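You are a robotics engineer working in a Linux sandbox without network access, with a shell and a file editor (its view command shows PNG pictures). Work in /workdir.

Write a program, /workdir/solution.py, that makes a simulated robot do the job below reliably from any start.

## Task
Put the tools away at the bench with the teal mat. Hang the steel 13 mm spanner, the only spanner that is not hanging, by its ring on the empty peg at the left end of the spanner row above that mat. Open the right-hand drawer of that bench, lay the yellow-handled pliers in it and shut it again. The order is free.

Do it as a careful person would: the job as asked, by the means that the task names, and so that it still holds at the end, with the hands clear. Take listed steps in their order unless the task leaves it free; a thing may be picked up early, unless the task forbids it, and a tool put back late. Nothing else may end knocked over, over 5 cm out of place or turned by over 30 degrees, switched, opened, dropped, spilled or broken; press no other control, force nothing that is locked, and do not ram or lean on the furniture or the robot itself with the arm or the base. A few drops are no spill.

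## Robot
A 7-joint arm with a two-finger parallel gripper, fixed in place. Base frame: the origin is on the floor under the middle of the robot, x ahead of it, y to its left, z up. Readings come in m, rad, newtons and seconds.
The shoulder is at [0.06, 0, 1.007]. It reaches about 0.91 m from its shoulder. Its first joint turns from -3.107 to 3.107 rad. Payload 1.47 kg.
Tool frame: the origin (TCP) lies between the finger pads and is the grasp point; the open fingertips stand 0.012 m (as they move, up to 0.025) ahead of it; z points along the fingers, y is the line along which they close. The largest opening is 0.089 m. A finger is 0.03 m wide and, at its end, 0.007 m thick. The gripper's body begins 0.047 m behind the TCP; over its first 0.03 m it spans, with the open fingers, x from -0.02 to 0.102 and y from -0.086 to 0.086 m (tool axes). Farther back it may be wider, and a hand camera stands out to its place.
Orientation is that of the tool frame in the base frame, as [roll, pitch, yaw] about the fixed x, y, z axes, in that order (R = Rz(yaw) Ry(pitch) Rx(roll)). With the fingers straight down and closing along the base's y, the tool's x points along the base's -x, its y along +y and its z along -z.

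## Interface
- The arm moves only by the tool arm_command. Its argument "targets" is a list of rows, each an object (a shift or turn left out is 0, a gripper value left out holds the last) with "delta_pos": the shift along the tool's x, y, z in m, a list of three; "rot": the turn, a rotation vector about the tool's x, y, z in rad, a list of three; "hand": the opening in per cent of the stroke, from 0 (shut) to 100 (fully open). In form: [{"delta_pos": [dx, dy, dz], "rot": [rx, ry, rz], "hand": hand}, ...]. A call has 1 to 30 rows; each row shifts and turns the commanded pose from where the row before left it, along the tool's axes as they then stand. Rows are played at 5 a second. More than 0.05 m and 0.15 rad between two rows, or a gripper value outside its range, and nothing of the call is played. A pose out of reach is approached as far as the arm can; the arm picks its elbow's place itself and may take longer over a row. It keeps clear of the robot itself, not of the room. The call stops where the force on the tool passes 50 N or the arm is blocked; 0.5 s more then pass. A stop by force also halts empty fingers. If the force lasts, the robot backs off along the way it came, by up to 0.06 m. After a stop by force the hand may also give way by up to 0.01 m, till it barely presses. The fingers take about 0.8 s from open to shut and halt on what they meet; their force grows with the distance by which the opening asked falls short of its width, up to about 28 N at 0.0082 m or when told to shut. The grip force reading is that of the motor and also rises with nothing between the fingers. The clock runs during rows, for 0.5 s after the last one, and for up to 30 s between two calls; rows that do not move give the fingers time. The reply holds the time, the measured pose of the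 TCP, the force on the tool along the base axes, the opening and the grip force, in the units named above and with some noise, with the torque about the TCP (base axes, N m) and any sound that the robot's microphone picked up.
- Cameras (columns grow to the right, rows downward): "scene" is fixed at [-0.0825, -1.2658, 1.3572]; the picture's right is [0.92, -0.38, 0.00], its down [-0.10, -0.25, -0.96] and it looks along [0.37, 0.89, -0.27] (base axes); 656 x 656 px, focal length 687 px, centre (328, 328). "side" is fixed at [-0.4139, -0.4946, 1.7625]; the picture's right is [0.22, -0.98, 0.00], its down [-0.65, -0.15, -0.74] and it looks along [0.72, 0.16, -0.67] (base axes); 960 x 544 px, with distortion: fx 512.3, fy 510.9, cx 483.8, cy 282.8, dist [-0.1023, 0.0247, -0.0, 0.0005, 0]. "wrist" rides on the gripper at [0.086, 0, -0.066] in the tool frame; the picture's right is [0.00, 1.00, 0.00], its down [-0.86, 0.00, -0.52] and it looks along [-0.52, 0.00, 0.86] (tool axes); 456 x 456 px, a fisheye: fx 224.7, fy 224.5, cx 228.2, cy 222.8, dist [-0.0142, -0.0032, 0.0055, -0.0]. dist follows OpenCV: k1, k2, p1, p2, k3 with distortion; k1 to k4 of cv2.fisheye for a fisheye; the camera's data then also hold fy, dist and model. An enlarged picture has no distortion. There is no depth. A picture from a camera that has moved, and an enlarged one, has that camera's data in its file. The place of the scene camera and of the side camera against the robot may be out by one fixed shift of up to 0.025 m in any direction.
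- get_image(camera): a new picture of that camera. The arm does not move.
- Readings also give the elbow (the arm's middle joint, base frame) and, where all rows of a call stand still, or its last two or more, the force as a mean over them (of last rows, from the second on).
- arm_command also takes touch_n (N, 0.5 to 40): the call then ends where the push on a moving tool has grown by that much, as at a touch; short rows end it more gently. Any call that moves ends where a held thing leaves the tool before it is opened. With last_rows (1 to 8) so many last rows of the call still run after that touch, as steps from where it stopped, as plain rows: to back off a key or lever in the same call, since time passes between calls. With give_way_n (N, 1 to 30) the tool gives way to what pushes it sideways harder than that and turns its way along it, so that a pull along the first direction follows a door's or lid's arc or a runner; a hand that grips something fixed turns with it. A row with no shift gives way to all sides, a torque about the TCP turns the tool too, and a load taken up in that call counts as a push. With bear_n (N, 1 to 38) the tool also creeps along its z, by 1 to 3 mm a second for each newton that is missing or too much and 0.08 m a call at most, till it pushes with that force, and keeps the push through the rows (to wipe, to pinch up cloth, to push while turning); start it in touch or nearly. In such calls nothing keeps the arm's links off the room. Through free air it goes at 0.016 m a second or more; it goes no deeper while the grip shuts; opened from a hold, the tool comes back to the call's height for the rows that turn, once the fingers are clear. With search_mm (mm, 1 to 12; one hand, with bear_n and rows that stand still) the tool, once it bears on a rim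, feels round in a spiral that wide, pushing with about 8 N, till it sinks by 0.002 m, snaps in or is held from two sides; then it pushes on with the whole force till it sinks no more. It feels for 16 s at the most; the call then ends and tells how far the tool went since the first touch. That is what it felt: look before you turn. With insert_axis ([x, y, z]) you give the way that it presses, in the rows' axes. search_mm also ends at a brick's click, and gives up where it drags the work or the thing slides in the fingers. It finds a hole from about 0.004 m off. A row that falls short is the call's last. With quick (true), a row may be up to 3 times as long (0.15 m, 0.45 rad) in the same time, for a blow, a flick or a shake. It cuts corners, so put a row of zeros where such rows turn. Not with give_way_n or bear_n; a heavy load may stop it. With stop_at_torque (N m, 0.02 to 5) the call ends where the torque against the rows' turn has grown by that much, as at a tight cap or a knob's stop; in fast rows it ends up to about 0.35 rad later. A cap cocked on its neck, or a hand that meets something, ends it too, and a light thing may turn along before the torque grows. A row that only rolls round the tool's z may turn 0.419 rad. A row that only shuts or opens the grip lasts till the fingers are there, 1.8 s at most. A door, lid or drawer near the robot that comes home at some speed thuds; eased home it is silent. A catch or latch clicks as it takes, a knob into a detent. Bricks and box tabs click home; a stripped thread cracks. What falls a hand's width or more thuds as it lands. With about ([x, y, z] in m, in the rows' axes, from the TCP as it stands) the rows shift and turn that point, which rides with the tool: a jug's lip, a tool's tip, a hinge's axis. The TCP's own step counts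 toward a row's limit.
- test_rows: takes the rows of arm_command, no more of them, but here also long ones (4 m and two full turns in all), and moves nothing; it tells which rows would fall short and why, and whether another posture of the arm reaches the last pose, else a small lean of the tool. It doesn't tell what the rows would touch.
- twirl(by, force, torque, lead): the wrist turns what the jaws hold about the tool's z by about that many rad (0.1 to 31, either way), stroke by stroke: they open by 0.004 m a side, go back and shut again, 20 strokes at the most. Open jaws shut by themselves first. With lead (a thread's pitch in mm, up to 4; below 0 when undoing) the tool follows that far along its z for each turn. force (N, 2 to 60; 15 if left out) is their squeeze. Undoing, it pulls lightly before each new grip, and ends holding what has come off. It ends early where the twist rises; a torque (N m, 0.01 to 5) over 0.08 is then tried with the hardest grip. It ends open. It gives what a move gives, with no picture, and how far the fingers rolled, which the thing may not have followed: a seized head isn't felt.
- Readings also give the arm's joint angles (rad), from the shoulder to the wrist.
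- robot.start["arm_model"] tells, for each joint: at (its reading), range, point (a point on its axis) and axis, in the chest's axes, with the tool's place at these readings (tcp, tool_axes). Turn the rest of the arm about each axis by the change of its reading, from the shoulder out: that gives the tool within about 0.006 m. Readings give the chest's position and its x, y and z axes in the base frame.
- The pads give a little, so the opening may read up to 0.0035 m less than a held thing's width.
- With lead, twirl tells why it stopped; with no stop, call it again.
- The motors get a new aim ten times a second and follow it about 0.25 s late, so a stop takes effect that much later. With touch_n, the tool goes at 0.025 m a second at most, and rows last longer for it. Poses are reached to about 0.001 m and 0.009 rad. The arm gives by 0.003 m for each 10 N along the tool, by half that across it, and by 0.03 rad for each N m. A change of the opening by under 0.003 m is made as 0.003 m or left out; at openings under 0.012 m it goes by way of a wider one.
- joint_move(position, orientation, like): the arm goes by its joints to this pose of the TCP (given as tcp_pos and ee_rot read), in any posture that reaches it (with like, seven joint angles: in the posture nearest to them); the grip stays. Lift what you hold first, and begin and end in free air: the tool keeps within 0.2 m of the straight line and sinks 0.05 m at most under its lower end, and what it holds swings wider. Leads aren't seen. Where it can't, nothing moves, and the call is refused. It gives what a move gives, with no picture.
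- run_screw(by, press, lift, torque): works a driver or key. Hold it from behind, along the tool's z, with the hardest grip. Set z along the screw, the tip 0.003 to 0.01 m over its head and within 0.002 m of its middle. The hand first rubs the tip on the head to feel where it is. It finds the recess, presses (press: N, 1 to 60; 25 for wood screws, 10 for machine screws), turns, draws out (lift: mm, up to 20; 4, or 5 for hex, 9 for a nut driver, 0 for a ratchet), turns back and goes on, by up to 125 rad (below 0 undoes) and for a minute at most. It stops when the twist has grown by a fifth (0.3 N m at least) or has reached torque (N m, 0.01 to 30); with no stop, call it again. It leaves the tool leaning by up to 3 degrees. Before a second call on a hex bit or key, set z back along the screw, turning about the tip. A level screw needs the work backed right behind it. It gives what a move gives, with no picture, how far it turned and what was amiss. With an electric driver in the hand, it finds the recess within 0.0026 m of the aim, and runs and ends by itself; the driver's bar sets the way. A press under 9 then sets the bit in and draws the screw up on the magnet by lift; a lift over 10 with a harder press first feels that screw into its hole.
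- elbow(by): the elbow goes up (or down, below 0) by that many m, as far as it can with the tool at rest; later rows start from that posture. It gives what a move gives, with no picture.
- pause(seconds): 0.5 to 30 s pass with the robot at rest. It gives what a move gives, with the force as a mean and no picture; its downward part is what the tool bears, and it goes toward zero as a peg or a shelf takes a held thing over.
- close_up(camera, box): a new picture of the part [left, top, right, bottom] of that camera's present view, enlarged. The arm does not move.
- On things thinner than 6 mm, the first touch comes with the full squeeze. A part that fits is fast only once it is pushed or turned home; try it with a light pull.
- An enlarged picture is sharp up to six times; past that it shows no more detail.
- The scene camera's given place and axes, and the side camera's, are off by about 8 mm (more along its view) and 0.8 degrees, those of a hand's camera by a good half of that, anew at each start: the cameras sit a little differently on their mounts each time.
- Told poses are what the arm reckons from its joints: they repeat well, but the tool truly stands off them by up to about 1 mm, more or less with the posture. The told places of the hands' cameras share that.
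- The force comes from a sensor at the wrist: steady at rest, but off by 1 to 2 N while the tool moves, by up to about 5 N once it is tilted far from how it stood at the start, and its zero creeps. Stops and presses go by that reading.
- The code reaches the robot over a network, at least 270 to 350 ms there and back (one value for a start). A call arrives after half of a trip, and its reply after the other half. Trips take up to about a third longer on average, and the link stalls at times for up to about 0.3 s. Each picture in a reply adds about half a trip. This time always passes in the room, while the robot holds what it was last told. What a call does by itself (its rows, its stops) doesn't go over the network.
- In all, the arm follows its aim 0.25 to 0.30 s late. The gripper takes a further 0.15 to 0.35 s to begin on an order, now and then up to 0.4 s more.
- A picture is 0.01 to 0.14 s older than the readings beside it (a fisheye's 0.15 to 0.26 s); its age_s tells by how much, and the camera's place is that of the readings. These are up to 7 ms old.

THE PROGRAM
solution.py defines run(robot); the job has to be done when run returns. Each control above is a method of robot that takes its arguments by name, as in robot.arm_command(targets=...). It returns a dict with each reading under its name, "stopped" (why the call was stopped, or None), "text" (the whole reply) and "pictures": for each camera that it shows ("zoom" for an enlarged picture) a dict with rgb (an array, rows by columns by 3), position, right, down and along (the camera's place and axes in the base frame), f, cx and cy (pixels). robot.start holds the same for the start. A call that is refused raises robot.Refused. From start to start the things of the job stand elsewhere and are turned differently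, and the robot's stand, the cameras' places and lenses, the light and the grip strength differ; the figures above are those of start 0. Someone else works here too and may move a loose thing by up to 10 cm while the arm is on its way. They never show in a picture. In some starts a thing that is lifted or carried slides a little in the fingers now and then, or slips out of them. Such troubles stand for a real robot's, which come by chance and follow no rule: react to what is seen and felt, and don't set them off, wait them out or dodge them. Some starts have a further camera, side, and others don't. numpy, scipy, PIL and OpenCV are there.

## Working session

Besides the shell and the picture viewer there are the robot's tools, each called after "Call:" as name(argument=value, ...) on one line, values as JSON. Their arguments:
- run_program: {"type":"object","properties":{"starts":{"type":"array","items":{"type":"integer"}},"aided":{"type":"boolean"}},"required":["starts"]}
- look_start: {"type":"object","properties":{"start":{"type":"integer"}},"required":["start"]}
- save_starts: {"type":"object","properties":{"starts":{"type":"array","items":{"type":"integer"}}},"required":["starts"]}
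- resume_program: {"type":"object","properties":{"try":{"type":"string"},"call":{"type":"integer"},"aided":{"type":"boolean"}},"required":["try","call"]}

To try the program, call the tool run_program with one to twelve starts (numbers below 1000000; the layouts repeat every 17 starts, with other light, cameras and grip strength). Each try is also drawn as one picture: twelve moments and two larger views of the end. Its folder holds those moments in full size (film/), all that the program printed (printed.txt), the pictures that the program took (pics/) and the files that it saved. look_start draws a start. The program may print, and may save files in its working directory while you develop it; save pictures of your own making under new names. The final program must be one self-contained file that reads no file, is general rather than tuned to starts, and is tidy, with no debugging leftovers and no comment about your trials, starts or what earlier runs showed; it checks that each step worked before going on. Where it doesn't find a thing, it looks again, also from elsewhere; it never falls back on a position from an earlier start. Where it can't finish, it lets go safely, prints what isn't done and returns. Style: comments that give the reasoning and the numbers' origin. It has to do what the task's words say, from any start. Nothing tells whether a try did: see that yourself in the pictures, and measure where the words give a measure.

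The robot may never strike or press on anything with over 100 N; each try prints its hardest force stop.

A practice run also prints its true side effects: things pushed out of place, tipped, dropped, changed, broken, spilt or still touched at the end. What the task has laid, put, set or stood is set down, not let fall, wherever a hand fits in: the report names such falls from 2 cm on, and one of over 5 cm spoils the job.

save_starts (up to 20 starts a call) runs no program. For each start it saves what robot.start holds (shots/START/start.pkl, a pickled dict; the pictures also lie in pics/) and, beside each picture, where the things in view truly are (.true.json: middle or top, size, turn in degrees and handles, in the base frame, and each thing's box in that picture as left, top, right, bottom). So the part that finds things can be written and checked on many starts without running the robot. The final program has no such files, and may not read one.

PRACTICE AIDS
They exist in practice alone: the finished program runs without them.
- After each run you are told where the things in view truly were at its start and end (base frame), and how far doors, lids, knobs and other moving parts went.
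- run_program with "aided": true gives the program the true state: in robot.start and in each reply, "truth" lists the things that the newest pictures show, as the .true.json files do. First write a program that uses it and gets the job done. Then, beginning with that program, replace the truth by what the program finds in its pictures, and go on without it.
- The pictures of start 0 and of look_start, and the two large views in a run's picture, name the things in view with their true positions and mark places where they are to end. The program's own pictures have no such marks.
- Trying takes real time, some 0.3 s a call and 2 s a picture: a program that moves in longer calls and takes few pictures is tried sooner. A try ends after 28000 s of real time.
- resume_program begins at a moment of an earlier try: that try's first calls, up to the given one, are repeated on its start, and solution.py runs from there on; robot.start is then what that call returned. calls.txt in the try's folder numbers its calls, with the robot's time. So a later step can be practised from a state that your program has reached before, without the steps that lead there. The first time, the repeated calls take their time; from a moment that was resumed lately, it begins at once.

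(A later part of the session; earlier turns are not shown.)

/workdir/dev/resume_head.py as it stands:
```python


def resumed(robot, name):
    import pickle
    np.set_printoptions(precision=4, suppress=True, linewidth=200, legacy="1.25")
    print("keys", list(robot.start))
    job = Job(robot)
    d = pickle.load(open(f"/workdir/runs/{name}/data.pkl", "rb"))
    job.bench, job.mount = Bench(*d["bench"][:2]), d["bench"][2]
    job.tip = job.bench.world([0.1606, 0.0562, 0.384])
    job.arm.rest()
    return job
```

```bash
cd /workdir && ls dev | head -100 && wc -l dev/p*.py && cat dev/build.sh && cat dev/resume.sh && cat dev/edit.py
```

```text
base.py
build.sh
d1.txt
d2.txt
dry.py
dry.sh
e2.py
e3.py
e4.py
e5.py
e6.py
e7.py
e8.py
edit.py
leanpics.py
lib.py
logs.sh
mont.py
p1_geom.py
p2_arm.py
p3_cam.py
p4_mat.py
p5_find.py
p6_grasp.py
p7_job.py
r1.py
r2.py
r3.py
resume.sh
resume_head.py
t1.py
t10.py
t11.py
t12.py
t13.py
t14.py
t15.py
t16.py
t17.py
t18.py
t19.py
t2.py
t20.py
t21.py
t22.py
t23.py
t24.py
t25.py
t26.py
t27.py
t3.py
t4.py
t5.py
t6.py
t7.py
t8.py
t9.py
truth.py
   92 dev/p1_geom.py
  338 dev/p2_arm.py
   77 dev/p3_cam.py
  106 dev/p4_mat.py
  443 dev/p5_find.py
   86 dev/p6_grasp.py
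  572 dev/p7_job.py
 1714 total
cd /workdir
if [ "$1" = final ]; then cat dev/p[0-9]_*.py | grep -v '#D$' > solution.py; else cat dev/p[0-9]_*.py > solution.py; fi
python3 -c "import ast;ast.parse(open('/workdir/solution.py').read())"; wc -l solution.py
# usage: sh dev/resume.sh tail.py   (practice build: the sources and a run() for resumed tries)
cd /workdir
cat dev/p[0-9]_*.py dev/resume_head.py "$1" > solution.py
python3 -c "import ast;ast.parse(open('/workdir/solution.py').read())"
def sub(f,a,b):
    s=open(f).read();assert s.count(a)==1,(f,a,s.count(a));open(f,'w').write(s.replace(a,b))
def cut(f,a,b,new):
    s=open(f).read();assert s.count(a)==1,(f,a,s.count(a));i=s.index(a);j=s.index(b,i) if b else len(s);open(f,'w').write(s[:i]+new+s[j:])
```

```bash
cd /workdir && cat dev/p7_job.py
```

```text
class Job:
    """The steps of the job. Each raises Trouble if its own check fails, and can be begun again."""

    def __init__(self, robot):
        self.robot, self.arm = robot, Arm(robot)
        self.bench = self.mount = None
        self.tip = None         # the empty peg's tip
        self.held = None        # the Grasp on the tool that is in the hand
        self.data = {}  #D

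    # ---- Looking

    def look(self):
        # A picture is older than the place told with it, so the arm has to stand still first.
        self.arm.rest()
        return View(self.robot.get_image(camera="wrist")["pictures"]["wrist"], self.mount)

    def close_up(self, place, half):
        """An enlarged wrist picture that reaches half pixels to each side of a place."""
        view = self.look()
        column, row = np.clip(view.project(place), half, len(view.rgb) - half).astype(int).tolist()
        reply = self.robot.close_up(camera="wrist", box=[column - half, row - half, column + half, row + half])
        return View(reply["pictures"]["zoom"], self.mount)

    def look_at(self, target, direction, distance, sides):
        """Target, direction and the sides that the camera may be on are in the bench frame."""
        axes, target = self.bench.axes, self.bench.world(target)
        self.arm.travel([[viewpoint(target, axes @ direction, distance, axes @ side)] for side in sides], self.bench)
        return self.look()

    def first_views(self):
        """The start's pictures, best placed first; then the hand looks round, high over the furniture."""
        pictures = self.robot.start["pictures"]
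        yield from (View(pictures[camera]) for camera in ("wrist", "side", "scene") if camera in pictures)
        arm, shoulder = self.arm, self.arm.kin.shoulder
        pos, rot = arm.aim
        for angle in (0, 0.5, 1.0, 1.5, 1.0, 0.5, 0, -0.5, -1.0):
            arm.glide(shoulder + turn(UP, angle) @ (pos - shoulder), turn(UP, angle) @ rot)
            yield self.look()

    def survey(self):
        """Find the bench by its mat, then measure it and the wrist camera's mount."""
        shoulder = self.arm.kin.shoulder
        guesses = (rough_bench(view, shoulder, USUAL_BENCH_HEIGHT) for view in self.first_views())
        self.bench = self.bench or next(filter(None, guesses), None)
        if not self.bench:
            raise Trouble("no teal mat was seen")
        # The first look stands back, since a fixed camera may have put the mat 0.1 m wrong.
        view = self.look_at((0, 0, 0), (0.9, 0, -1), 0.4, [(1, 0, 0), (-1, 0, 0)])
        self.bench = rough_bench(view, shoulder, self.bench.origin[2]) or self.bench
        views = [view] + [self.look_at((0, 0, 0), direction, 0.33, sides) for direction, sides in (
            ((0.7, 0, -1), [(-1, 0, 0)]), ((0.45, -0.5, -1), [(0, 1, 0), (0, -1, 0)]),
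            ((0.35, 0.45, -1), [(1, 0, 0)]))]
        fit = fit_bench([view.picture for view in views], self.bench)
        if not fit:
            raise Trouble("the mat's edges could not be measured")
        self.bench, self.mount = fit
        self.data["bench"] = self.bench.origin, self.bench.yaw, self.mount  #D

    def facing_board(self, lens):
        """The level pose that has the camera at that place of the bench frame."""
        rot = tool_axes(self.bench.ahead, UP)
        return self.bench.world(lens) - rot @ LENS, rot

    def find_peg(self):
        arm, bench = self.arm, self.bench
        for back, height in ((-0.08, 0.33), (-0.05, 0.36), (-0.11, 0.30)):
            poses = [self.facing_board((back, y, height)) for y in (-0.07, 0.05)]
            arm.travel([poses], bench)
            first = self.look()
            arm.glide(*poses[1])
            near = next_peg([first, self.look()], bench)
            if near is None:
                continue
            # Three close-ups level with the tip, from so far off that the fingers stay clear of it.
            poses = [self.facing_board(bench.local(near) + (-0.125, y, 0)) for y in (0.06, 0, -0.05)]
            poses.append((poses[-1][0] + bench.axes @ (-0.1, 0, -0.06), poses[-1][1]))
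            arm.travel([poses], bench)
            views = []
            for pose in poses[1:]:
                views.append(self.close_up(near, 35))
                arm.glide(*pose)
            tip = peg_tip(views, bench, near)
            if tip is not None:
                print("tip", bench.local(tip), bench.local(near))  #D
                return tip
        raise Trouble("the empty peg was not seen")

    def find_tool(self, kind):
        """Look over the mat, then to its sides, its back and the open drawer for what may have fallen."""
        for target, slant in (((0, 0, 0), 0.4), ((0, 0.17, 0), 0.5), ((0, -0.17, 0), 0.6), ((0.1, 0, 0), 1.1)):
            view = self.look_at(target, (slant, 0, -1), 0.27, [(1, 0, 0), (0, 1, 0), (0, -1, 0)])
            lying = find_lying(view, self.arm.opening, self.bench, kind)
            if not lying and kind is Pliers:
                lying = self.pliers_in_drawer()
            if lying:
                return lying
            # A spanner that has fallen may stand on its narrow edge; a push from the side lays it flat.
            standing = kind is Spanner and find_lying(view, self.arm.opening, self.bench, SpannerOnEdge)
            if standing:
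                self.rake(kind, standing, [standing.world(0, y) for y in (-0.05, 0.05)])
        raise Trouble(f"no {kind.name} could be seen")

    # ---- Taking and laying

    # How near to the arm a tool is fetched: more than its half length from the bench's edge.
    NEAR_SIDE = -0.06

    def holding(self):
        return self.held is not None and abs(self.arm.opening - self.held.kind.width) < 0.003

    def touch_down(self, pos, push, step):
        """Lower the hand to a little under pos till it is pushed back; gives its height over pos."""
        self.arm.rest()
        self.arm.move(pos - 0.008 * UP, step=step, touch_n=push)
        return self.arm.pos[2] - pos[2]

    def go_over(self, kind, lying, missed):
        """Bring the hand high over the best grasp on a tool, and give that; None if there is none."""
        arm, bench = self.arm, self.bench
        for holds, leans in ((kind.holds, kind.leans), (kind.far_holds, kind.far_leans)):
            grasps = [Grasp(kind, lying, hold, lean, roll) for hold in holds for lean in leans for roll in kind.rolls]
            poses = [(grasp.pos, grasp.rot) for grasp in grasps]
            gaps = arm.planner.body_gap(poses, bench)
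            for grasp, gap in zip(grasps, gaps):
                grasp.cost += 10 * missed.count(grasp.hold[:2]) + 300 * max(0.005 - gap, 0)
            # The boxes round the furniture are generous, and the way down ends at a touch.
            possible = np.flatnonzero(arm.planner.reachable(poses) & (gaps > -0.008))
            grasps = sorted((grasps[k] for k in possible), key=lambda grasp: grasp.cost)[:8]
            ways = [way_down(grasp.pos, grasp.rot, bench, arm.kin.shoulder) for grasp in grasps]
            with suppress(NoWay):
                return grasps[arm.travel(ways, bench, extra=[grasp.cost for grasp in grasps])]
        return None

    def pick_up(self, kind):
        """Take a tool. It is looked at again twice on the way, since someone may move it meanwhile."""
        arm, bench = self.arm, self.bench
        lying, missed = None, []
        for _ in range(8):
            arm.grip(arm.STROKE)
            planned = lying or self.find_tool(kind)
            in_drawer = planned.middle[2] < bench.origin[2] - 0.05
            grasp = self.go_over(kind, planned, missed)
            if not grasp:
                if in_drawer:
                    break
                # Pushed along its length, a tool only swings aside.
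                goals = bench.world([(self.NEAR_SIDE, y, 0) for y in (-0.14, -0.05, 0.04, 0.13)])
                self.rake(kind, planned, goals[np.abs(unit(goals - planned.middle) @ planned.axes[:, 0]) < 0.75])
                lying = None
                continue
            print(kind.name, "grasp", grasp.hold, grasp.tilts)  #D
            lying = find_lying(self.look(), arm.opening, bench, kind, in_drawer, planned)
            if not lying or not lying.same_place(planned):
                continue
            grasp = Grasp(kind, lying, grasp.hold, *grasp.tilts)
            high, over, _ = way_down(grasp.pos, grasp.rot, bench, arm.kin.shoulder)
            arm.grip(Grasp.GAP)
            arm.follow([high, over], step=0.02, touch_n=6)
            lying = find_lying(self.look(), arm.opening, bench, kind, in_drawer, grasp.source)
            if lying and lying.same_place(grasp.source):
                lying = None
                if not self.pinch(grasp):
                    missed.append(grasp.hold[:2])
                elif self.lift(high):
                    if not grasp.makeshift or in_drawer:
                        return
                    self.lay_nearer()
                    continue
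                self.held = None
            arm.grip(Grasp.GAP)
            arm.follow([(arm.aim[0] + 0.012 * UP, arm.aim[1]), high])
        raise Trouble(f"the {kind.name} could not be picked up")

    def pinch(self, grasp):
        """Feel for the surface and shut the fingers just clear of it; tells whether they have the tool."""
        self.touch_down(grasp.pos, 3, 0.0015)
        print("touched", self.arm.pos[2] - grasp.pos[2])  #D
        self.arm.shift(0.0012 * UP)
        self.arm.grip(0)
        print("gripped", self.arm.opening)  #D
        self.held = grasp
        return self.holding()

    def lift(self, high):
        """Rise, gently at first; tells whether the tool came along."""
        arm = self.arm
        if not arm.shift(0.03 * UP, step=0.008):
            arm.move(*high, step=0.02)
        arm.rest()
        print("lifted", arm.opening, self.bench.local(arm.pos)[2], arm.force, arm.joints)  #D
        return self.holding()

    def rake(self, kind, lying, goals):
        """Push a tool that no grasp fits towards one of the goals, with the side of the shut fingers."""
        arm, bench = self.arm, self.bench
        span = np.arange(-0.12, 0.12, 0.004)
        choices = []
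        for goal in goals:
            inward, stroke = unit(goal - lying.middle), min(np.linalg.norm(goal - lying.middle), 0.09)
            # The fingers start in a free spot just behind a part of the tool, in line with its
            # middle if that can be, so that it turns little.
            spots = grid(np.zeros(3), inward, np.cross(UP, inward), span, span).reshape(-1, 3)
            free, ahead = (kind.outline(((spots + by * inward) @ lying.axes)[:, :2]) for by in (0, 0.024))
            for lean in (25, 40, 55):
                rot = tool_axes(-UP, -inward) @ turn([0, 1, 0], np.radians(lean))
                for spot in spots[(free > 0.012) & (np.abs(ahead) < 0.002)]:
                    pos = lying.middle + spot - rot @ (-FINGER_WIDTH / 2, 0, FINGER_REACH)
                    cost = lean / 1000 + abs(np.cross(spot, inward)[2]) + abs(bench.local(goal)[1] - 0.04) / 4 - stroke
                    choices.append((cost, (pos, rot), inward, stroke))
        poses = [choice[1] for choice in choices]
        possible = poses and arm.planner.reachable(poses) & (arm.planner.body_gap(poses, bench) > 0.005)
        if not np.any(possible):
            raise Trouble(f"the {kind.name} lay out of reach")
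        _, (pos, rot), inward, stroke = choices[np.argmin(np.where(possible, [c[0] for c in choices], np.inf))]
        # A leaning finger overhangs the tool, so it comes down along its own length, to a touch.
        up = -rot[:, 2] / -rot[2, 2]
        arm.grip(0)
        arm.travel([[(place, rot) for place in (pos + 0.08 * up, pos, pos + stroke * inward)]], bench)
        arm.move(pos + 0.012 * up, step=0.01, touch_n=6)
        self.touch_down(pos, 3, 0.0015)
        print("raked", bench.local(lying.middle), bench.local(pos), np.degrees(np.arccos(-rot[2, 2])), bench.local(arm.pos))  #D
        arm.shift(0.0015 * UP)
        arm.shift(stroke * inward, step=0.005, touch_n=15)
        arm.shift(0.05 * up - 0.004 * inward, step=0.01)
        arm.grip(arm.STROKE)

    def lay_down(self, places):
        """Set the held tool down at the best of the (place, cost) pairs that leave the hand room."""
        arm, bench, grasp = self.arm, self.bench, self.held
        poses = [grasp.laying(place) for place, _ in places]
        gaps = arm.planner.body_gap(poses, bench)
        costs = np.array([cost for _, cost in places]) + 80 * np.maximum(0.025 - gaps, 0)
        # The best place for each eighth of a turn, so that the wrist has a choice.
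        choices = {}
        for k in np.argsort(costs):
            if gaps[k] > 0.005:
                choices.setdefault(int(places[k][0].yaw // (np.pi / 4)) % 8, k)
        if not choices:
            raise Trouble(f"the hand has no room to lay the {grasp.kind.name} down")
        choices = list(choices.values())
        # It comes straight down from 70 mm over the bench, where even a tilted tool clears the edge.
        ways = [[(poses[k][0] + (bench.origin[2] + 0.07 - places[k][0].middle[2]) * UP, poses[k][1]), poses[k]]
                for k in choices]
        high, (pos, _) = ways[arm.travel(ways, bench, grasp.load(), [costs[k] for k in choices])]
        if pos[2] + 0.07 < high[0][2] - 0.001:
            arm.glide(pos + 0.07 * UP, step=0.02)
        # A tool that has tilted in the fingers lands on one end; a firmer push turns it flat.
        for push in (5, 12, 20):
            height = self.touch_down(pos, push, 0.003)
            print("laid", bench.local(pos), height, arm.force, arm.opening)  #D
            if height < 0.003 or not self.holding():
                break
        landed = self.holding() and height < 0.012
        if landed:
            arm.grip(Grasp.GAP)
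            self.held = None
        arm.move(arm.aim[0] + 0.02 * UP, step=0.008)
        arm.move(*high)
        if not landed:
            raise Trouble(f"the {grasp.kind.name} did not come to lie flat")

    def lay_nearer(self):
        """Set the held tool down a hand's width nearer to the arm, where a better grasp fits."""
        bench, source = self.bench, self.held.source
        x, y, _ = bench.local(source.middle + 0.11 * unit((self.arm.kin.shoulder - source.middle) * (1, 1, 0)))
        self.lay_down([(Lying(bench.world([max(x, self.NEAR_SIDE), y, 0]), source.yaw), 0)])

    def let_go(self):
        """Put a tool that is still held back where it lay, and open the hand."""
        self.arm.rest()
        if self.holding():
            source = self.held.source
            self.lay_down([(Lying(source.middle + self.bench.axes @ (x, y, 0), source.yaw), 50 * np.hypot(x, y))
                           for x, y in ((0, 0), (-0.03, 0), (0, 0.03), (0, -0.03))])
        self.held = None

    # ---- The spanner

    # Places of the ring's middle (inward and up from the peg's tip) with its axis's tilt in degrees.
< truncated 99 characters >
    # by 20 degrees, the 8 mm thick ring has 2 mm of play all along that way, and the camera still
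    # passes under the shelf's front board.
    SIGHTING = [(-0.06, -0.04, 20), (-0.022, -0.001, 15)]
    THREADING = [(-0.009, 0.0025, 20), (-0.002, 0.0, 20), (0.0085, -0.0078, 20), (0.028, -0.0087, 0)]

    def ring_pose(self, ring, axis, inward, up, tilt):
        """The hand's pose that puts the ring (its middle and axis in the tool frame) at such a place."""
        through = turn(self.bench.left, np.radians(tilt)) @ self.bench.ahead
        rot = tool_axes(through, UP) @ tool_axes(axis, (1, 0, 0)).T
        return self.tip + inward * self.bench.ahead + up * UP - rot @ ring, rot

    def sight_ring(self, ring):
        """Measure the ring in the hand, where the spanner may have slid or tilted; also gives the view."""
        arm = self.arm
        view = self.close_up(arm.pos + arm.rot @ ring, 60)
        self.data.setdefault("rings", []).append((view.picture, arm.pos, arm.rot, self.held.pinch, ring))  #D
        seen = held_ring(view, arm.pos + arm.rot @ self.held.pinch, arm.pos + arm.rot @ ring, arm.rot[:, 1])
        if seen is None:
            raise Trouble("the spanner's ring was not seen in the hand")
        print("ring moved", arm.rot.T @ (seen[0] - arm.pos) - ring, arm.rot.T @ seen[1])  #D
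        ring, axis = arm.rot.T @ (seen[0] - arm.pos), arm.rot.T @ seen[1]
        poses = [self.ring_pose(ring, axis, *place) for place in self.THREADING]
        if arm.planner.body_gap(poses, self.bench).min() < -0.008:
            raise Trouble("the spanner has slid so far that the hand would meet the shelf")
        return ring, axis, view

    def thread(self, poses):
        """Pass the ring over the hook and lower it; tells whether the hook then carries it."""
        arm = self.arm
        arm.glide(*poses[0], step=0.01)
        passed = 1
        while passed < len(poses) and not arm.move(*poses[passed], step=0.002, swing=0.04, touch_n=5):
            passed += 1
        print("threaded", passed, arm.force)  #D
        if not self.holding():
            raise Trouble("the spanner slipped out at the peg")
        # Centred on the hook, the ring has 4.6 mm to sink before it is borne.
        level = arm.pos[2]  #D
        if passed == len(poses) and arm.shift(-0.011 * UP, step=0.001, touch_n=2.5):
            print("lowered", level - arm.pos[2])  #D
            return True
        # A ring that cannot be drawn back the way it came is caught on the hook.
        return bool(arm.follow(poses[passed - 1::-1], step=0.003, swing=0.05, touch_n=12))

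    def carry_to_board(self, ring, axis):
        """Bring the spanner upright before the peg.

        It is kept low and level while it is turned, and raised over the open mat rather than
        among the things at the board, where a falling tool could do harm.
        """
        arm, bench, grasp = self.arm, self.bench, self.held
        level = grasp.laying(Lying(bench.world([-0.04, bench.local(self.tip)[1], 0.06]), bench.yaw))
        upright = self.ring_pose(ring, axis, -0.16, *self.SIGHTING[0][1:])
        onward = [self.ring_pose(ring, axis, *place) for place in self.SIGHTING + self.THREADING + [(-0.03, -0.014, 0)]]
        # Where the arm does not reach the level pose, it joins the way up later.
        rise = [level, *between(*level, *upright, 1.0, 0.35)]
        chains = [rise[k:] + onward for k in range(len(rise))]
        chain = chains[arm.travel(chains, bench, grasp.load(), [1.5 * k for k in range(len(rise))])]
        print("joined", len(rise) + len(onward) - len(chain))  #D
        stopped = arm.follow(chain[1:1 - len(onward)], step=0.02, swing=0.1)
        if stopped:
            print("lost at", bench.local(arm.pos))  #D
            raise Trouble(f"the way up to the peg ended early ({stopped})")

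    def hang(self):
        arm, bench, grasp = self.arm, self.bench, self.held
        ring, axis = grasp.middle + grasp.axes @ (RING_AT, 0, RING_THICKNESS / 2), -grasp.axes[:, 2]
        self.carry_to_board(ring, axis)
        try:
            ring, axis, _ = self.sight_ring(ring)
            for _ in range(3):
                arm.glide(*self.ring_pose(ring, axis, *self.SIGHTING[1]), step=0.02)
                # Ring and hook in one picture: what the arm and the camera are off by drops out.
                ring, axis, view = self.sight_ring(ring)
                self.tip = tip_through_ring(view, bench, self.tip)
                if self.thread([self.ring_pose(ring, axis, *place) for place in self.THREADING]):
                    arm.grip(Grasp.GAP + 0.004)
                    self.held = None
                    return
            raise Trouble("the ring did not go over the peg")
        finally:
            # Straight back, then down and out from under the shelf.
            back = arm.aim[0] - 0.05 * bench.ahead
            arm.follow([(back, arm.aim[1]), (back + bench.axes @ (-0.04, 0, -0.04), arm.aim[1])], step=0.012)

    def spanner_hangs(self):
        """Whether the row of hanging spanners is seen to have a ring on the peg."""
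        arm, bench = self.arm, self.bench
        x, y, z = bench.local(self.tip)
        arm.grip(arm.STROKE)
        for aside in (-0.05, 0.0):
            arm.travel([[self.facing_board((-0.08, y + aside, 0.33))]], bench)
            rings = hanging_rings(self.look(), bench, x + 0.028)
            if any(np.linalg.norm(bench.local(ring)[1:] - (y, z - 0.014)) < 0.012 for ring in rings):
                return True
        return False

    def lay_flat(self):
        """If the spanner stands leaning under the peg, take it from there and lay it on the mat."""
        arm, bench = self.arm, self.bench
        y = bench.local(self.tip)[1]
        leaning = find_leaning([self.look_at((0.14, y, 0.07), direction, 0.24, [(0, 0, 1)])
                                for direction in ((1, 0.45, -0.5), (1, 0, -0.8), (1, -0.45, -0.5))], bench)
        if not leaning:
            return
        flat = Lying(bench.world([-0.03, y, 0]), bench.yaw)
        # Low on the shank, the fingers keep clear of what it leans on.
        grasps = [Grasp(Spanner, flat, (x, 0, 0), lean, 0) for x in (-0.04, -0.025) for lean in (0, -12, 12, -24, 24)]
        poses = [grasp.laying(leaning) for grasp in grasps]
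        gaps = arm.planner.body_gap(poses, bench)
        # The fingers go 2 mm deeper than a surface would let them, which is what the fit may be off by.
        away = 0.03 * UP - 0.07 * bench.ahead
        ways = [[(place, rot) for place in (pos - 0.06 * rot[:, 2], pos + 0.002 * rot[:, 2], pos + away)]
                for pos, rot in poses]
        costs = [grasp.cost + 50 * grasp.hold[0] + 300 * max(0.01 - gap, 0) for grasp, gap in zip(grasps, gaps)]
        arm.grip(Grasp.GAP + 0.004)
        chosen = arm.travel(ways, bench, extra=costs)
        arm.move(*ways[chosen][1], step=0.005, touch_n=3)
        arm.grip(0)
        print("leaning gripped", grasps[chosen].hold, grasps[chosen].tilts, gaps[chosen], arm.opening, arm.force)  #D
        self.held = grasps[chosen]
        if not self.holding():
            arm.grip(Grasp.GAP)
            arm.move(*ways[chosen][0], step=0.01)
            raise Trouble("the leaning spanner was missed")
        arm.glide(*ways[chosen][2], step=0.008)
        self.let_go()

    def stow_spanner(self):
        # A spanner that slipped out near the peg may have stayed on it, or stand on the bench under it.
        if self.tip is not None:
            if self.spanner_hangs():
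                return
            self.lay_flat()
        self.tip = self.find_peg()
        self.pick_up(Spanner)
        self.hang()
        if not self.spanner_hangs():
            raise Trouble("the spanner was not seen on the peg")

    # ---- The drawer and the pliers

    # Far enough for the hand to pass the bench's edge; and 25 mm short of the runners' end.
    OPEN_BY, WIDE_OPEN = 0.225, 0.28

    def find_drawer(self):
        """See where the handle is; the first time, that is where it is with the drawer shut."""
        arm, bench, drawer = self.arm, self.bench, self.bench.drawer
        # A handle stands some 30 mm before the bench's edge, 0.12 m under its top.
        x, y, z = drawer.handle() if drawer else (-0.23, -0.11, -0.12)
        arm.grip(arm.STROKE)
        for distance, depth in ((0.2, 0.02), (0.24, 0.12)):
            views = [self.look_at((x + Drawer.STANDOFF, y, z), (np.cos(slope), 0, -np.sin(slope)), distance,
                                  [(0, 0, 1), (0, 1, 0), (0, -1, 0)]) for slope in (0.65, 0.25)]
            self.data.setdefault("handle", []).append([view.picture for view in views])  #D
            handle = find_handle(views, bench, np.arange(x - depth, x + depth, 0.001))
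            if handle is not None:
                bench.drawer = drawer or Drawer(handle)
                bench.drawer.pulled = bench.drawer.home[0] - handle[0]
                return
        raise Trouble("the drawer's handle was not seen")

    def slide_drawer(self, to):
        """Move the drawer by its handle till it is out by so much; 0 eases and presses it home."""
        arm, bench, drawer = self.arm, self.bench, self.bench.drawer
        handle, by = bench.world(drawer.handle()), (drawer.pulled - to) * bench.ahead
        ways, costs = [], []
        # Sloping down, the upper finger hooks behind the bar and the wrist keeps clear of the robot.
        for slope, cost in ((38, 0.0), (30, 0.5), (45, 0.5)):
            for side in (-1, 1):
                rot = tool_axes(turn(bench.left, np.radians(slope)) @ bench.ahead, side * bench.left)
                # Any deeper, and the upper finger would touch the drawer's front.
                pos, back = handle - 0.012 * rot[:, 2], -0.055 * rot[:, 2]
                ways.append([(place, rot) for place in (pos + back, pos, pos + by, pos + by + back)])
                costs.append(cost)
        gap = Drawer.BAR + 0.016
        arm.grip(gap)
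        way = ways[arm.travel(ways, bench, extra=costs)]
        arm.move(*way[1], step=0.01, touch_n=5)
        # Giving way lets the fingers centre the hand on the bar.
        arm.grip(0, give_way_n=3)

        def on_bar():
            return abs(arm.opening - Drawer.BAR) < 0.003

        start = arm.pos
        print("handle", arm.opening, arm.force, (arm.pos - way[1][0]) @ bench.axes)  #D
        if on_bar():
            # Slowly, so that nothing in the drawer slides or rolls.
            arm.shift(by if to else by - min(drawer.pulled, 0.012) * bench.ahead, step=0.01)
            print("slid", arm.force)  #D
            for push in () if to else (12, 25, 38):
                arm.move(start + by + 0.008 * bench.ahead, step=0.0015, touch_n=push)
                print("home", push, np.dot(arm.pos - start - by, bench.ahead), arm.force)  #D
                if np.dot(arm.pos - start - by, bench.ahead) > -0.001:
                    break
        drawer.pulled += np.dot(start - arm.pos, bench.ahead)
        kept_hold = on_bar()
        arm.grip(gap)
        arm.shift(-0.055 * arm.rot[:, 2], step=0.015)
        if not kept_hold or abs(drawer.pulled - to) > 0.01:
            self.find_drawer()
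            raise Trouble(f"the drawer stands {drawer.pulled:.3f} m out instead of {to:.3f}")

    def look_in_drawer(self):
        front, _, right, left = self.bench.drawer.area()
        self.arm.grip(self.arm.STROKE)
        return self.look_at((front + 0.1, (right + left) / 2, self.bench.drawer.floor), (0.2, 0, -1), 0.27,
                            [(1, 0, 0), (-1, 0, 0), (0, 1, 0), (0, -1, 0)])

    def pliers_in_drawer(self):
        view = self.look_in_drawer()
        return find_lying(view, self.arm.opening, self.bench, Pliers, in_drawer=True)

    def stow_pliers(self):
        if not self.bench.drawer:
            self.find_drawer()
        if self.bench.drawer.pulled < self.OPEN_BY - 0.02:
            self.slide_drawer(self.OPEN_BY)
        view = self.look_in_drawer()
        self.data["drawer"] = view.picture, self.bench.drawer.home, self.bench.drawer.pulled  #D
        room = free_places(view, self.arm.opening, self.bench)
        if not room:
            raise Trouble("no free place was seen in the drawer")
        try:
            self.pick_up(Pliers)
        except Trouble:
            # They may have fallen into the back of the drawer, where the bench is in the way.
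            if self.bench.drawer.pulled < self.WIDE_OPEN - 0.02:
                self.slide_drawer(self.WIDE_OPEN)
            raise
        self.lay_down(room)
        if not self.pliers_in_drawer():
            raise Trouble("the pliers were not seen lying in the drawer")

    def shut_drawer(self):
        drawer = self.bench.drawer
        # The hand feels the drawer home to 1 mm; two looks at the handle agree to 3 mm.
        if drawer and drawer.pulled > 0.005:
            self.slide_drawer(0.0)
            self.find_drawer()
            if drawer.pulled > 0.005:
                raise Trouble(f"the drawer stands {drawer.pulled:.3f} m out")


def attempt(job, step, tries):
    """Try a step till it works. Gives None, or else the last trouble."""
    trouble = None
    while tries > 0:
        try:
            job.let_go()
            step()
            return None
        except (Trouble, job.robot.Refused) as error:
            trouble = error
            print(f"{step.__name__.replace('_', ' ')}: {trouble}")
            # A tool that slips out is no sign that the step cannot work, so it counts for less.
            tries -= 0.5 if job.held and not job.holding() else 1
    return trouble


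def run(robot):
    import pickle  #D
    np.set_printoptions(precision=4, suppress=True, linewidth=200, legacy="1.25")  #D
    log = open("log.txt", "w")  #D
    global print  #D
    shown = print  #D
    print = lambda *a: (shown(*a, file=log, flush=True), ":" in str(a[0]) and shown(*a))  #D
    job = Job(robot)
    trouble = attempt(job, job.survey, 3)
    if trouble:
        print(f"Not done: the whole job, since {trouble}.")
        return
    # The pliers go first, which leaves the mat clear under the spanner's way. One tool may have
    # been in the other's way, so what has failed is tried again after the rest.
    undone = {"laying the pliers in the drawer": job.stow_pliers, "hanging the spanner": job.stow_spanner}
    troubles = {}
    for _ in range(2):
        for name, step in undone.items():
            troubles[name] = attempt(job, step, 3)
            troubles["shutting the drawer"] = attempt(job, job.shut_drawer, 3)
        undone = {name: step for name, step in undone.items() if troubles[name]}
    troubles["setting down what the hand holds"] = attempt(job, job.let_go, 1)
    for name, trouble in troubles.items():
        if trouble:
            print(f"Not done: {name}, since {trouble}.")
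    if not any(troubles.values()):
        print("Done: the spanner hangs on its peg and the pliers lie in the shut drawer.")
    pickle.dump(job.data, open("data.pkl", "wb"))  #D
```

```bash
cd /workdir && cat dev/p1_geom.py dev/p2_arm.py
```

```text
"""Put the tools away at the bench with the teal mat."""
from collections import namedtuple
from contextlib import suppress

import cv2
import numpy as np
from scipy.ndimage import map_coordinates, maximum_filter1d
from scipy.optimize import least_squares, minimize
from scipy.spatial.transform import Rotation

UP = np.array([0.0, 0.0, 1.0])


class Trouble(Exception):
    """A step did not work; the text says what was seen or felt."""


class NoWay(Trouble):
    """The arm has no clear way to a pose."""


def unit(v):
    v = np.asarray(v, float)
    return v / np.linalg.norm(v, axis=-1, keepdims=True)


def turn(axis, angle):
    return Rotation.from_rotvec(unit(axis) * angle).as_matrix()


def tool_axes(z, x):
    """Orientation with the fingers along z and the camera's side towards x."""
    z = unit(z)
    x = unit(np.asarray(x, float) - z * np.dot(x, z))
    return np.column_stack([x, np.cross(z, x), z])


def heading(angle):
    return np.array([np.cos(angle), np.sin(angle), 0.0])


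class Kinematics:
    """The arm of robot.start["arm_model"], for many postures at once."""

    def __init__(self, start):
        model = start["arm_model"]
        origin, chest = np.array(start["chest position"]), np.array(start["chest axes"])
        self.at = np.array(model["at"])
        self.low, self.high = np.array(model["range"]).T
        self.points = origin + np.array(model["point"]) @ chest
        self.axes = unit(np.array(model["axis"]) @ chest)
        self.tcp = origin + np.array(model["tcp"]) @ chest
        self.tool = Rotation.from_matrix((np.array(model["tool_axes"]) @ chest).T).as_matrix()
        self.shoulder = self.points[1]

    def forward(self, q):
        """TCP, tool axes, and each joint's point and axis, for postures q (n, 7)."""
        n = len(q)
        rot, shift = np.tile(np.eye(3), (n, 1, 1)), np.zeros((n, 3))
        points, axes = np.empty((n, 7, 3)), np.empty((n, 7, 3))
        for j, (point, axis) in enumerate(zip(self.points, self.axes)):
            points[:, j], axes[:, j] = rot @ point + shift, rot @ axis
            k = np.cross(np.eye(3), axis)
            angle = (q[:, j] - self.at[j])[:, None, None]
            rot = rot @ (np.eye(3) + np.sin(angle) * k + (1 - np.cos(angle)) * (k @ k))
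            shift = points[:, j] - rot @ point
        return rot @ self.tcp + shift, rot @ self.tool, points, axes

    def solve(self, q, pos, rot, steps, ease=0.0):
        """Damped least squares from postures q to a pose; gives the postures and their misses.

        With ease, the spare freedom is used to leave the joint limits and keep the elbow up.
        """
        q = q.copy()
        middle, half = (self.high + self.low) / 2, (self.high - self.low) / 2
        for step in range(steps + 1):
            tcp, axes_now, points, axes = self.forward(q)
            twist = Rotation.from_matrix(rot @ axes_now.transpose(0, 2, 1)).as_rotvec()
            # A radian of turn is weighed like 0.3 m, about the length of a link.
            miss = np.hstack([pos - tcp, 0.3 * twist])
            if step == steps:
                return q, np.linalg.norm(miss, axis=1)
            jac = np.concatenate([np.cross(axes, tcp[:, None] - points), 0.3 * axes], axis=2)
            inverse = jac @ np.linalg.inv(jac.transpose(0, 2, 1) @ jac + 1e-4 * np.eye(6))
            change = (inverse @ miss[:, :, None])[:, :, 0]
            if ease and step < steps - 4:
                wish = -((q - middle) / half) ** 7
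                wish[:, 2] -= 0.15 * q[:, 2]
                wish = ease * wish[:, :, None]
                change += (wish - inverse @ (jac.transpose(0, 2, 1) @ wish))[:, :, 0]
            change /= np.maximum(1.0, np.abs(change).max(axis=1, keepdims=True) / 0.4)
            q = np.clip(q + change, self.low, self.high)


class Bench:
    """The bench's frame and the room that the arm must keep out of.

    Origin: the middle of the mat's top. x points to the pegboard, y to the left, z up.
    """

    # Boxes (x, y, z from and to) round the furniture, measured in pictures and rounded outward.
    FURNITURE = [
        (-0.205, 1, -2, 2, -1, 0.0),        # the benches
        (-0.238, 1, -2, 2, -0.13, -0.114),  # their handles
        (-0.2, 1, 0.255, 2, 0, 0.052),      # small things left of the mat
        (-0.2, 1, -2, -0.28, 0, 0.052),     # and right of it
        (0.04, 1, 0.30, 2, 0, 0.45),        # plant and ear defenders
        (-0.1, 1, -2, -0.42, 0, 0.45),      # the next bench's instruments
        (0.155, 1, -2, 2, 0, 1),            # the pegboard with its tools
        (0.012, 1, -2, 2, 0.445, 1.2),      # the shelf with its front board
    ]

    def __init__(self, origin, yaw):
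        self.origin, self.yaw = np.array(origin, float), yaw
        self.axes = turn(UP, yaw)
        self.ahead, self.left = self.axes[:, 0], self.axes[:, 1]
        self.drawer = None

    def world(self, local):
        return self.origin + np.asarray(local, float) @ self.axes.T

    def local(self, world):
        return (np.asarray(world, float) - self.origin) @ self.axes

    def distance(self, points):
        """How far the points are from the furniture; negative inside it."""
        boxes = np.array(self.FURNITURE + (self.drawer.boxes() if self.drawer else []))
        p = self.local(points)[..., None, :]
        outside = np.maximum(boxes[:, 0::2] - p, p - boxes[:, 1::2])
        return (np.linalg.norm(np.maximum(outside, 0), axis=-1) + np.minimum(outside.max(axis=-1), 0)).min(axis=-1)

    def shelter(self, points):
        """How far the points are within the area where a falling thing would be caught."""
        x, y, _ = np.moveaxis(self.local(points), -1, 0)
        within = np.minimum(x - self.FURNITURE[0][0], 0.33 - np.abs(y))
        if self.drawer:
            front, _, right, left = self.drawer.area()
            within = np.maximum(within, np.minimum.reduce([x - front, y - right, left - y]))
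        return within


class Drawer:
    """The drawer, by its handle's middle in the bench frame. Its sizes were measured in pictures."""

    STANDOFF, BAR = 0.028, 0.011    # the handle's bar: its distance from the front, its thickness

    def __init__(self, handle):
        self.home, self.pulled = np.array(handle, float), 0.0
        self.floor = self.home[2] - 0.024

    def handle(self):
        return self.home - (self.pulled, 0, 0)

    def area(self):
        """The part of the floor that is out from under the bench: x and y from and to."""
        x, y, _ = self.handle()
        return x + 0.05, self.home[0] + self.STANDOFF, y - 0.159, y + 0.193

    def boxes(self):
        front, back, right, left = self.area()
        (x, y, z), low, rim = self.handle(), self.floor - 0.01, self.floor + 0.068
        return [(x + self.STANDOFF, front, right - 0.025, left + 0.025, low, rim),
                (front, back, right - 0.015, right, low, rim), (front, back, left, left + 0.015, low, rim),
                (front, back, right, left, low, self.floor),
                (x - 0.007, front, y - 0.06, y + 0.06, z - 0.007, z + 0.007)]


def segment_distance(points, a, b):
    a, b = np.asarray(a, float), np.asarray(b, float)
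    along = b - a
    share = np.clip(((points - a) * along).sum(-1) / (along * along).sum(-1), 0, 1)
    return np.linalg.norm(points - a - share[..., None] * along, axis=-1)


class Planner:
    """Chooses postures and joint paths; the robot's controller knows nothing of the room."""

    # Balls (x, y, z, radius in the tool frame) round the hand's body and its camera, and round
    # these with the open fingers.
    BODY = np.array([
        (0, 0.04, -0.055, 0.028), (0, -0.04, -0.055, 0.028), (0, 0, -0.10, 0.055), (0, 0, -0.15, 0.055),
        (0, 0, -0.20, 0.05), (0.093, 0, -0.085, 0.022), (0.085, 0, -0.066, 0.019)])
    HAND = np.vstack([BODY, [(0, 0.035, 0.005, 0.022), (0, -0.035, 0.005, 0.022),
                             (0, 0.06, -0.05, 0.03), (0, -0.06, -0.05, 0.03)]])
    # Balls round the links, which are about 0.1 m thick and bulge at the joints.
    LINK_RADII = np.array([0.07, 0.07, 0.08, 0.07, 0.07, 0.07, 0.07, 0.07, 0.06])
    # Big joints move the arm far, the last one only rolls the hand.
    WEIGHTS = np.array([1.0, 1.2, 0.8, 0.8, 0.6, 0.6, 0.3])
    SPARE_REACH = 0.012     # so that the arm is never quite stretched

    def __init__(self, kinematics):
        self.kin = kinematics
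        self.random = np.random.default_rng(0)

    def clearance(self, q, bench, hand=True, load=None):
        """The least gap of each posture to the room, and to the robot's own stand."""
        tcp, rot, points, axes = self.kin.forward(q)
        shoulder, upper, elbow, wrist = points[:, 1], points[:, 2], points[:, 3], points[:, 4]
        forearm = [wrist - axes[:, 4] * back for back in (0.32, 0.24, 0.16, 0.08, 0.0)]
        links = np.stack([(shoulder + upper) / 2, upper, elbow, *forearm, points[:, 6]], axis=1)
        shape = self.HAND if load is None else np.vstack([self.HAND, load])
        balls = np.concatenate([links, tcp[:, None] + shape[:, :3] @ rot.transpose(0, 2, 1)], axis=1)
        radii = np.concatenate([self.LINK_RADII, shape[:, 3]])
        room = bench.distance(balls) - radii
        if not hand:
            room = room[:, :len(self.LINK_RADII)]
        # The stand: the arm's column, the plate 0.27 m under the shoulder, the mast behind it.
        s = self.kin.shoulder
        far = slice(5, None)
        gaps = [room,
                segment_distance(balls[:, far], s - 0.27 * UP, s) - 0.06 - radii[far],
                segment_distance(balls[:, 8:], shoulder[:, None], upper[:, None]) - 0.05 - radii[8:],
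                segment_distance(balls, s + (-0.165, 0.15, -0.3), s + (-0.165, 0.15, 0.5)) - 0.03 - radii,
                np.linalg.norm(balls - s - (-0.145, 0.17, 0.54), axis=-1) - 0.08 - radii,
                np.linalg.norm(np.maximum(np.abs(balls - s - (-0.06, 0.05, -0.5)) - (0.17, 0.2, 0.24), 0),
                               axis=-1) - radii]
        if load is not None:
            gaps.append(bench.shelter(balls[:, -len(load):].mean(axis=1, keepdims=True)))
        return np.concatenate(gaps, axis=1).min(axis=1)

    def body_gap(self, poses, bench):
        """For each pose, the least gap between the room and the hand behind its nearly shut fingers."""
        pos, rot = (np.array(part) for part in zip(*poses))
        balls = pos[:, None] + self.BODY[:, :3] @ rot.transpose(0, 2, 1)
        return (bench.distance(balls) - self.BODY[:, 3]).min(axis=1)

    def plain_postures(self, pos):
        """For each place, six postures that point at it, elbow up, with the hand rolled differently."""
        away = np.repeat(np.atleast_2d(pos) - self.kin.shoulder, 6, axis=0)
        q = np.tile([0, 0.7, 0, 1.9, 0, 1.2, 0], (len(away), 1))
        q[:, 0] = np.arctan2(away[:, 1], away[:, 0])
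        q[:, 6] = np.resize(np.linspace(-2.7, 2.7, 6), len(q))
        return q

    def reachable(self, poses):
        """Which of the poses the arm reaches."""
        pos, rot = (np.array(part) for part in zip(*poses))
        farther = pos + self.SPARE_REACH * unit(pos - self.kin.shoulder)
        _, miss = self.kin.solve(self.plain_postures(pos), farther.repeat(6, axis=0), rot.repeat(6, axis=0), 50)
        return miss.reshape(-1, 6).min(axis=1) < 1e-3

    def postures(self, now, chain, bench):
        """Postures at the chain's first pose from which rows can follow all of it, with costs.

        During rows the controller moves the joints as little as it can, and so does solve().
        """
        kin = self.kin
        seeds = self.random.uniform(kin.low, kin.high, (120, 7)) * 0.85
        seeds[:40] = now + self.random.normal(0, 0.4, (40, 7))
        seeds[:20, 6] = np.linspace(-2.8, 2.8, 20)
        seeds[0], seeds[-6:] = now, self.plain_postures(chain[0][0])
        seeds = np.clip(seeds, kin.low, kin.high)
        plain, eased = (kin.solve(seeds, *chain[0], 30, ease) for ease in (0.0, 0.5))
        first = np.vstack([q[miss < 5e-4] for q, miss in (plain, eased)])
        if not len(first):
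            return first, np.zeros(0)
        q, track, worst = first, [first], np.zeros(len(first))
        for (p0, r0), (p1, r1) in zip(chain, chain[1:]):
            for pos, rot in between(p0, r0, p1, r1, 0.025, 0.12):
                q, miss = kin.solve(q, pos, rot, 2)
                worst = np.maximum(worst, miss)
                track.append(q)
        track = np.stack(track, axis=1)
        flat = track.reshape(-1, 7)
        gap = self.clearance(flat, bench, hand=False).reshape(len(first), -1).min(axis=1)
        margin = np.minimum(track - kin.low, kin.high - track).min(axis=1)
        elbow = kin.forward(flat)[2][:, 3, 2].reshape(len(first), -1).min(axis=1) - kin.shoulder[2]
        stride = np.abs(np.diff(track, axis=1)).max(axis=(1, 2), initial=0)
        cost = (np.linalg.norm((first - now) * self.WEIGHTS, axis=1)
                + 6 * np.maximum(0.45 - margin, 0).sum(axis=1) + 40 * np.maximum(0.05 - gap, 0)
                + 5 * np.maximum(0.2 - elbow, 0) + 8 * np.maximum(stride - 0.2, 0))
        good = (worst < 1e-3) & (gap > 0.01) & (margin.min(axis=1) > 0.06)
        return first[good], cost[good]

    def path(self, now, goal, bench, load):
        """A clear joint path, straight or by one more posture, and its extra cost; or None."""
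        def gaps(a, b):
            share = np.linspace(0, 1, 25)[:, None]
            q = a[:, None] * (1 - share) + b[:, None] * share
            return self.clearance(q.reshape(-1, 7), bench, load=load).reshape(len(q), -1).min(axis=1)

        # The ends may lie near something by design; the way between must not come much nearer.
        needed = min(0.02, self.clearance(np.array([now, goal]), bench, load=load).min() - 0.003)
        if gaps(now[None], goal[None])[0] >= needed:
            return [goal], 0.0
        share = self.random.uniform(0.15, 0.85, (300, 7))
        spread = self.random.uniform(0.1, 0.7, (300, 1))
        vias = now * (1 - share) + goal * share + self.random.normal(0, 1, (300, 7)) * spread
        vias = np.clip(vias, self.kin.low + 0.15, self.kin.high - 0.15)
        vias = vias[self.clearance(vias, bench, load=load) > 0.03]
        length = sum(np.linalg.norm((vias - end) * self.WEIGHTS, axis=1) for end in (now, goal))
        direct = np.linalg.norm((goal - now) * self.WEIGHTS)
        for k in np.argsort(length):
            if gaps(np.array([now, vias[k]]), np.array([vias[k], goal])).min() >= needed:
                return [vias[k], goal], 0.3 + length[k] - direct
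        return None

    def plans(self, now, chains, bench, load, extra):
        """The best few ways to begin one of the chains: (cost, which chain, joint path)."""
        choices = []
        for which, chain in enumerate(chains):
            for q, cost in zip(*self.postures(now, chain, bench)):
                choices.append((cost + extra[which], which, q))
        choices.sort(key=lambda choice: choice[0])
        found, tried = [], []
        for cost, which, q in choices:
            if len(found) >= 3 or len(tried) >= 15:
                break
            if any(np.abs(q - other).max() < 0.3 for other in tried):
                continue
            tried.append(q)
            way = self.path(now, q, bench, load)
            if way:
                found.append((cost + way[1], which, way[0]))
        return sorted(found, key=lambda plan: plan[0])


def between(p0, r0, p1, r1, step, swing):
    """Evenly spaced poses from one pose to another, the first left out."""
    twist = Rotation.from_matrix(r0.T @ r1).as_rotvec()
    n = max(1, int(np.ceil(max(np.linalg.norm(p1 - p0) / step, np.linalg.norm(twist) / swing))))
    return [(p0 + (p1 - p0) * k / n, r0 @ Rotation.from_rotvec(twist * k / n).as_matrix())
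            for k in range(1, n + 1)]


class Arm:
    """Moves in base coordinates, with the last readings at hand."""

    STROKE = 0.089
    STILL = {"delta_pos": [0.0, 0.0, 0.0]}

    def __init__(self, robot):
        self.robot = robot
        self.kin = Kinematics(robot.start)
        self.planner = Planner(self.kin)
        self.read(robot.start)
        self.aim = (self.pos, self.rot)

    def read(self, reply):
        self.pos = np.array(reply["tcp_pos"])
        self.rot = Rotation.from_euler("xyz", reply["ee_rot"]).as_matrix()
        self.joints = np.array(reply["joint angles"])
        self.force = np.array(reply.get("mean force", reply["ft_force"]))  #D
        self.opening = reply["opening"]
        return reply["stopped"]

    def follow(self, poses, step=0.03, swing=0.12, settle=1, **options):
        """Straight rows through the poses. Gives the reason if they were stopped, else None."""
        rows, (pos, rot) = [], self.aim
        for goal in poses:
            for p, r in between(pos, rot, *goal, step, swing):
                rows.append({"delta_pos": (rot.T @ (p - pos)).tolist(),
                             "rot": Rotation.from_matrix(rot.T @ r).as_rotvec().tolist()})
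                pos, rot = p, r
        rows += [self.STILL] * settle
        stopped = None
        while rows and not stopped:
            stopped = self.read(self.robot.arm_command(targets=rows[:30], **options))
            rows = rows[30:]
        # Rows count from the commanded pose, which a stop or giving way puts where the tool is.
        strayed = np.linalg.norm(self.pos - pos) > 0.015
        if strayed and not stopped and "give_way_n" not in options:
            stopped = "the arm fell short of the pose"
        self.aim = (self.pos, self.rot) if stopped or "give_way_n" in options else (pos, rot)
        return stopped

    def move(self, pos, rot=None, **options):
        return self.follow([(np.array(pos, float), self.aim[1] if rot is None else rot)], **options)

    def shift(self, by, **options):
        return self.move(self.aim[0] + by, **options)

    def glide(self, pos, rot=None, **options):
        """A move through free air."""
        stopped = self.move(pos, rot, **options)
        if stopped:
            raise Trouble(f"a move through free air ended early ({stopped})")

    def grip(self, width, **options):
        percent = float(np.clip(100 * width / self.STROKE, 0, 100))
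        stopped = self.read(self.robot.arm_command(targets=[{"hand": percent}, self.STILL], **options))
        if stopped or options:
            self.aim = (self.pos, self.rot)
        return self.opening

    def rest(self):
        """Let the arm settle in free air; later rows count from where it then is."""
        self.read(self.robot.pause(seconds=0.5))
        self.aim = (self.pos, self.rot)

    def travel(self, chains, bench, load=None, extra=None):
        """Go by the joints to the first pose of the chain that suits best, and give its number."""
        extra = extra or [0.0] * len(chains)
        for _ in range(3):
            plans = self.planner.plans(self.joints, chains, bench, load, extra)
            for _, which, path in plans:
                before = self.joints
                if self.walk(path, chains[which][0]):
                    return which
                if np.abs(self.joints - before).max() > 0.05:
                    break
        raise NoWay("no clear way to the next pose was found")

    def walk(self, path, last_pose):
        """Play a joint path in pieces so short that the robot has no other way to choose."""
        stops, q = [], self.joints
        for goal in path:
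            n = int(np.ceil(max(np.abs(goal - q)[:6].max() / 1.2, abs(goal - q)[6] / 2.6, 0.1)))
            stops += [q + (goal - q) * k / n for k in range(1, n + 1)]
            q = goal
        poses = list(zip(*self.kin.forward(np.array(stops))[:2]))
        for q, (pos, rot) in zip(stops, poses[:-1] + [last_pose]):
            try:
                reply = self.robot.joint_move(position=pos.tolist(), orientation=roll_pitch_yaw(rot),
                                              like=q.tolist())
            except self.robot.Refused:
                return False
            stopped = self.read(reply)
            self.aim = (self.pos, self.rot) if stopped else (pos, rot)
            if stopped:
                print("lost at world", self.pos, self.rot[:, 2])  #D
                raise Trouble(f"a move by the joints ended early ({stopped})")
        return True


def roll_pitch_yaw(rot):
    """Angles about the fixed axes; with the fingers level, roll takes what yaw leaves."""
    yaw = np.arctan2(rot[1, 0], rot[0, 0])
    rest = turn(UP, -yaw) @ rot
    return [float(np.arctan2(-rest[1, 2], rest[1, 1])), float(np.arctan2(-rest[2, 0], rest[0, 0])), float(yaw)]
```

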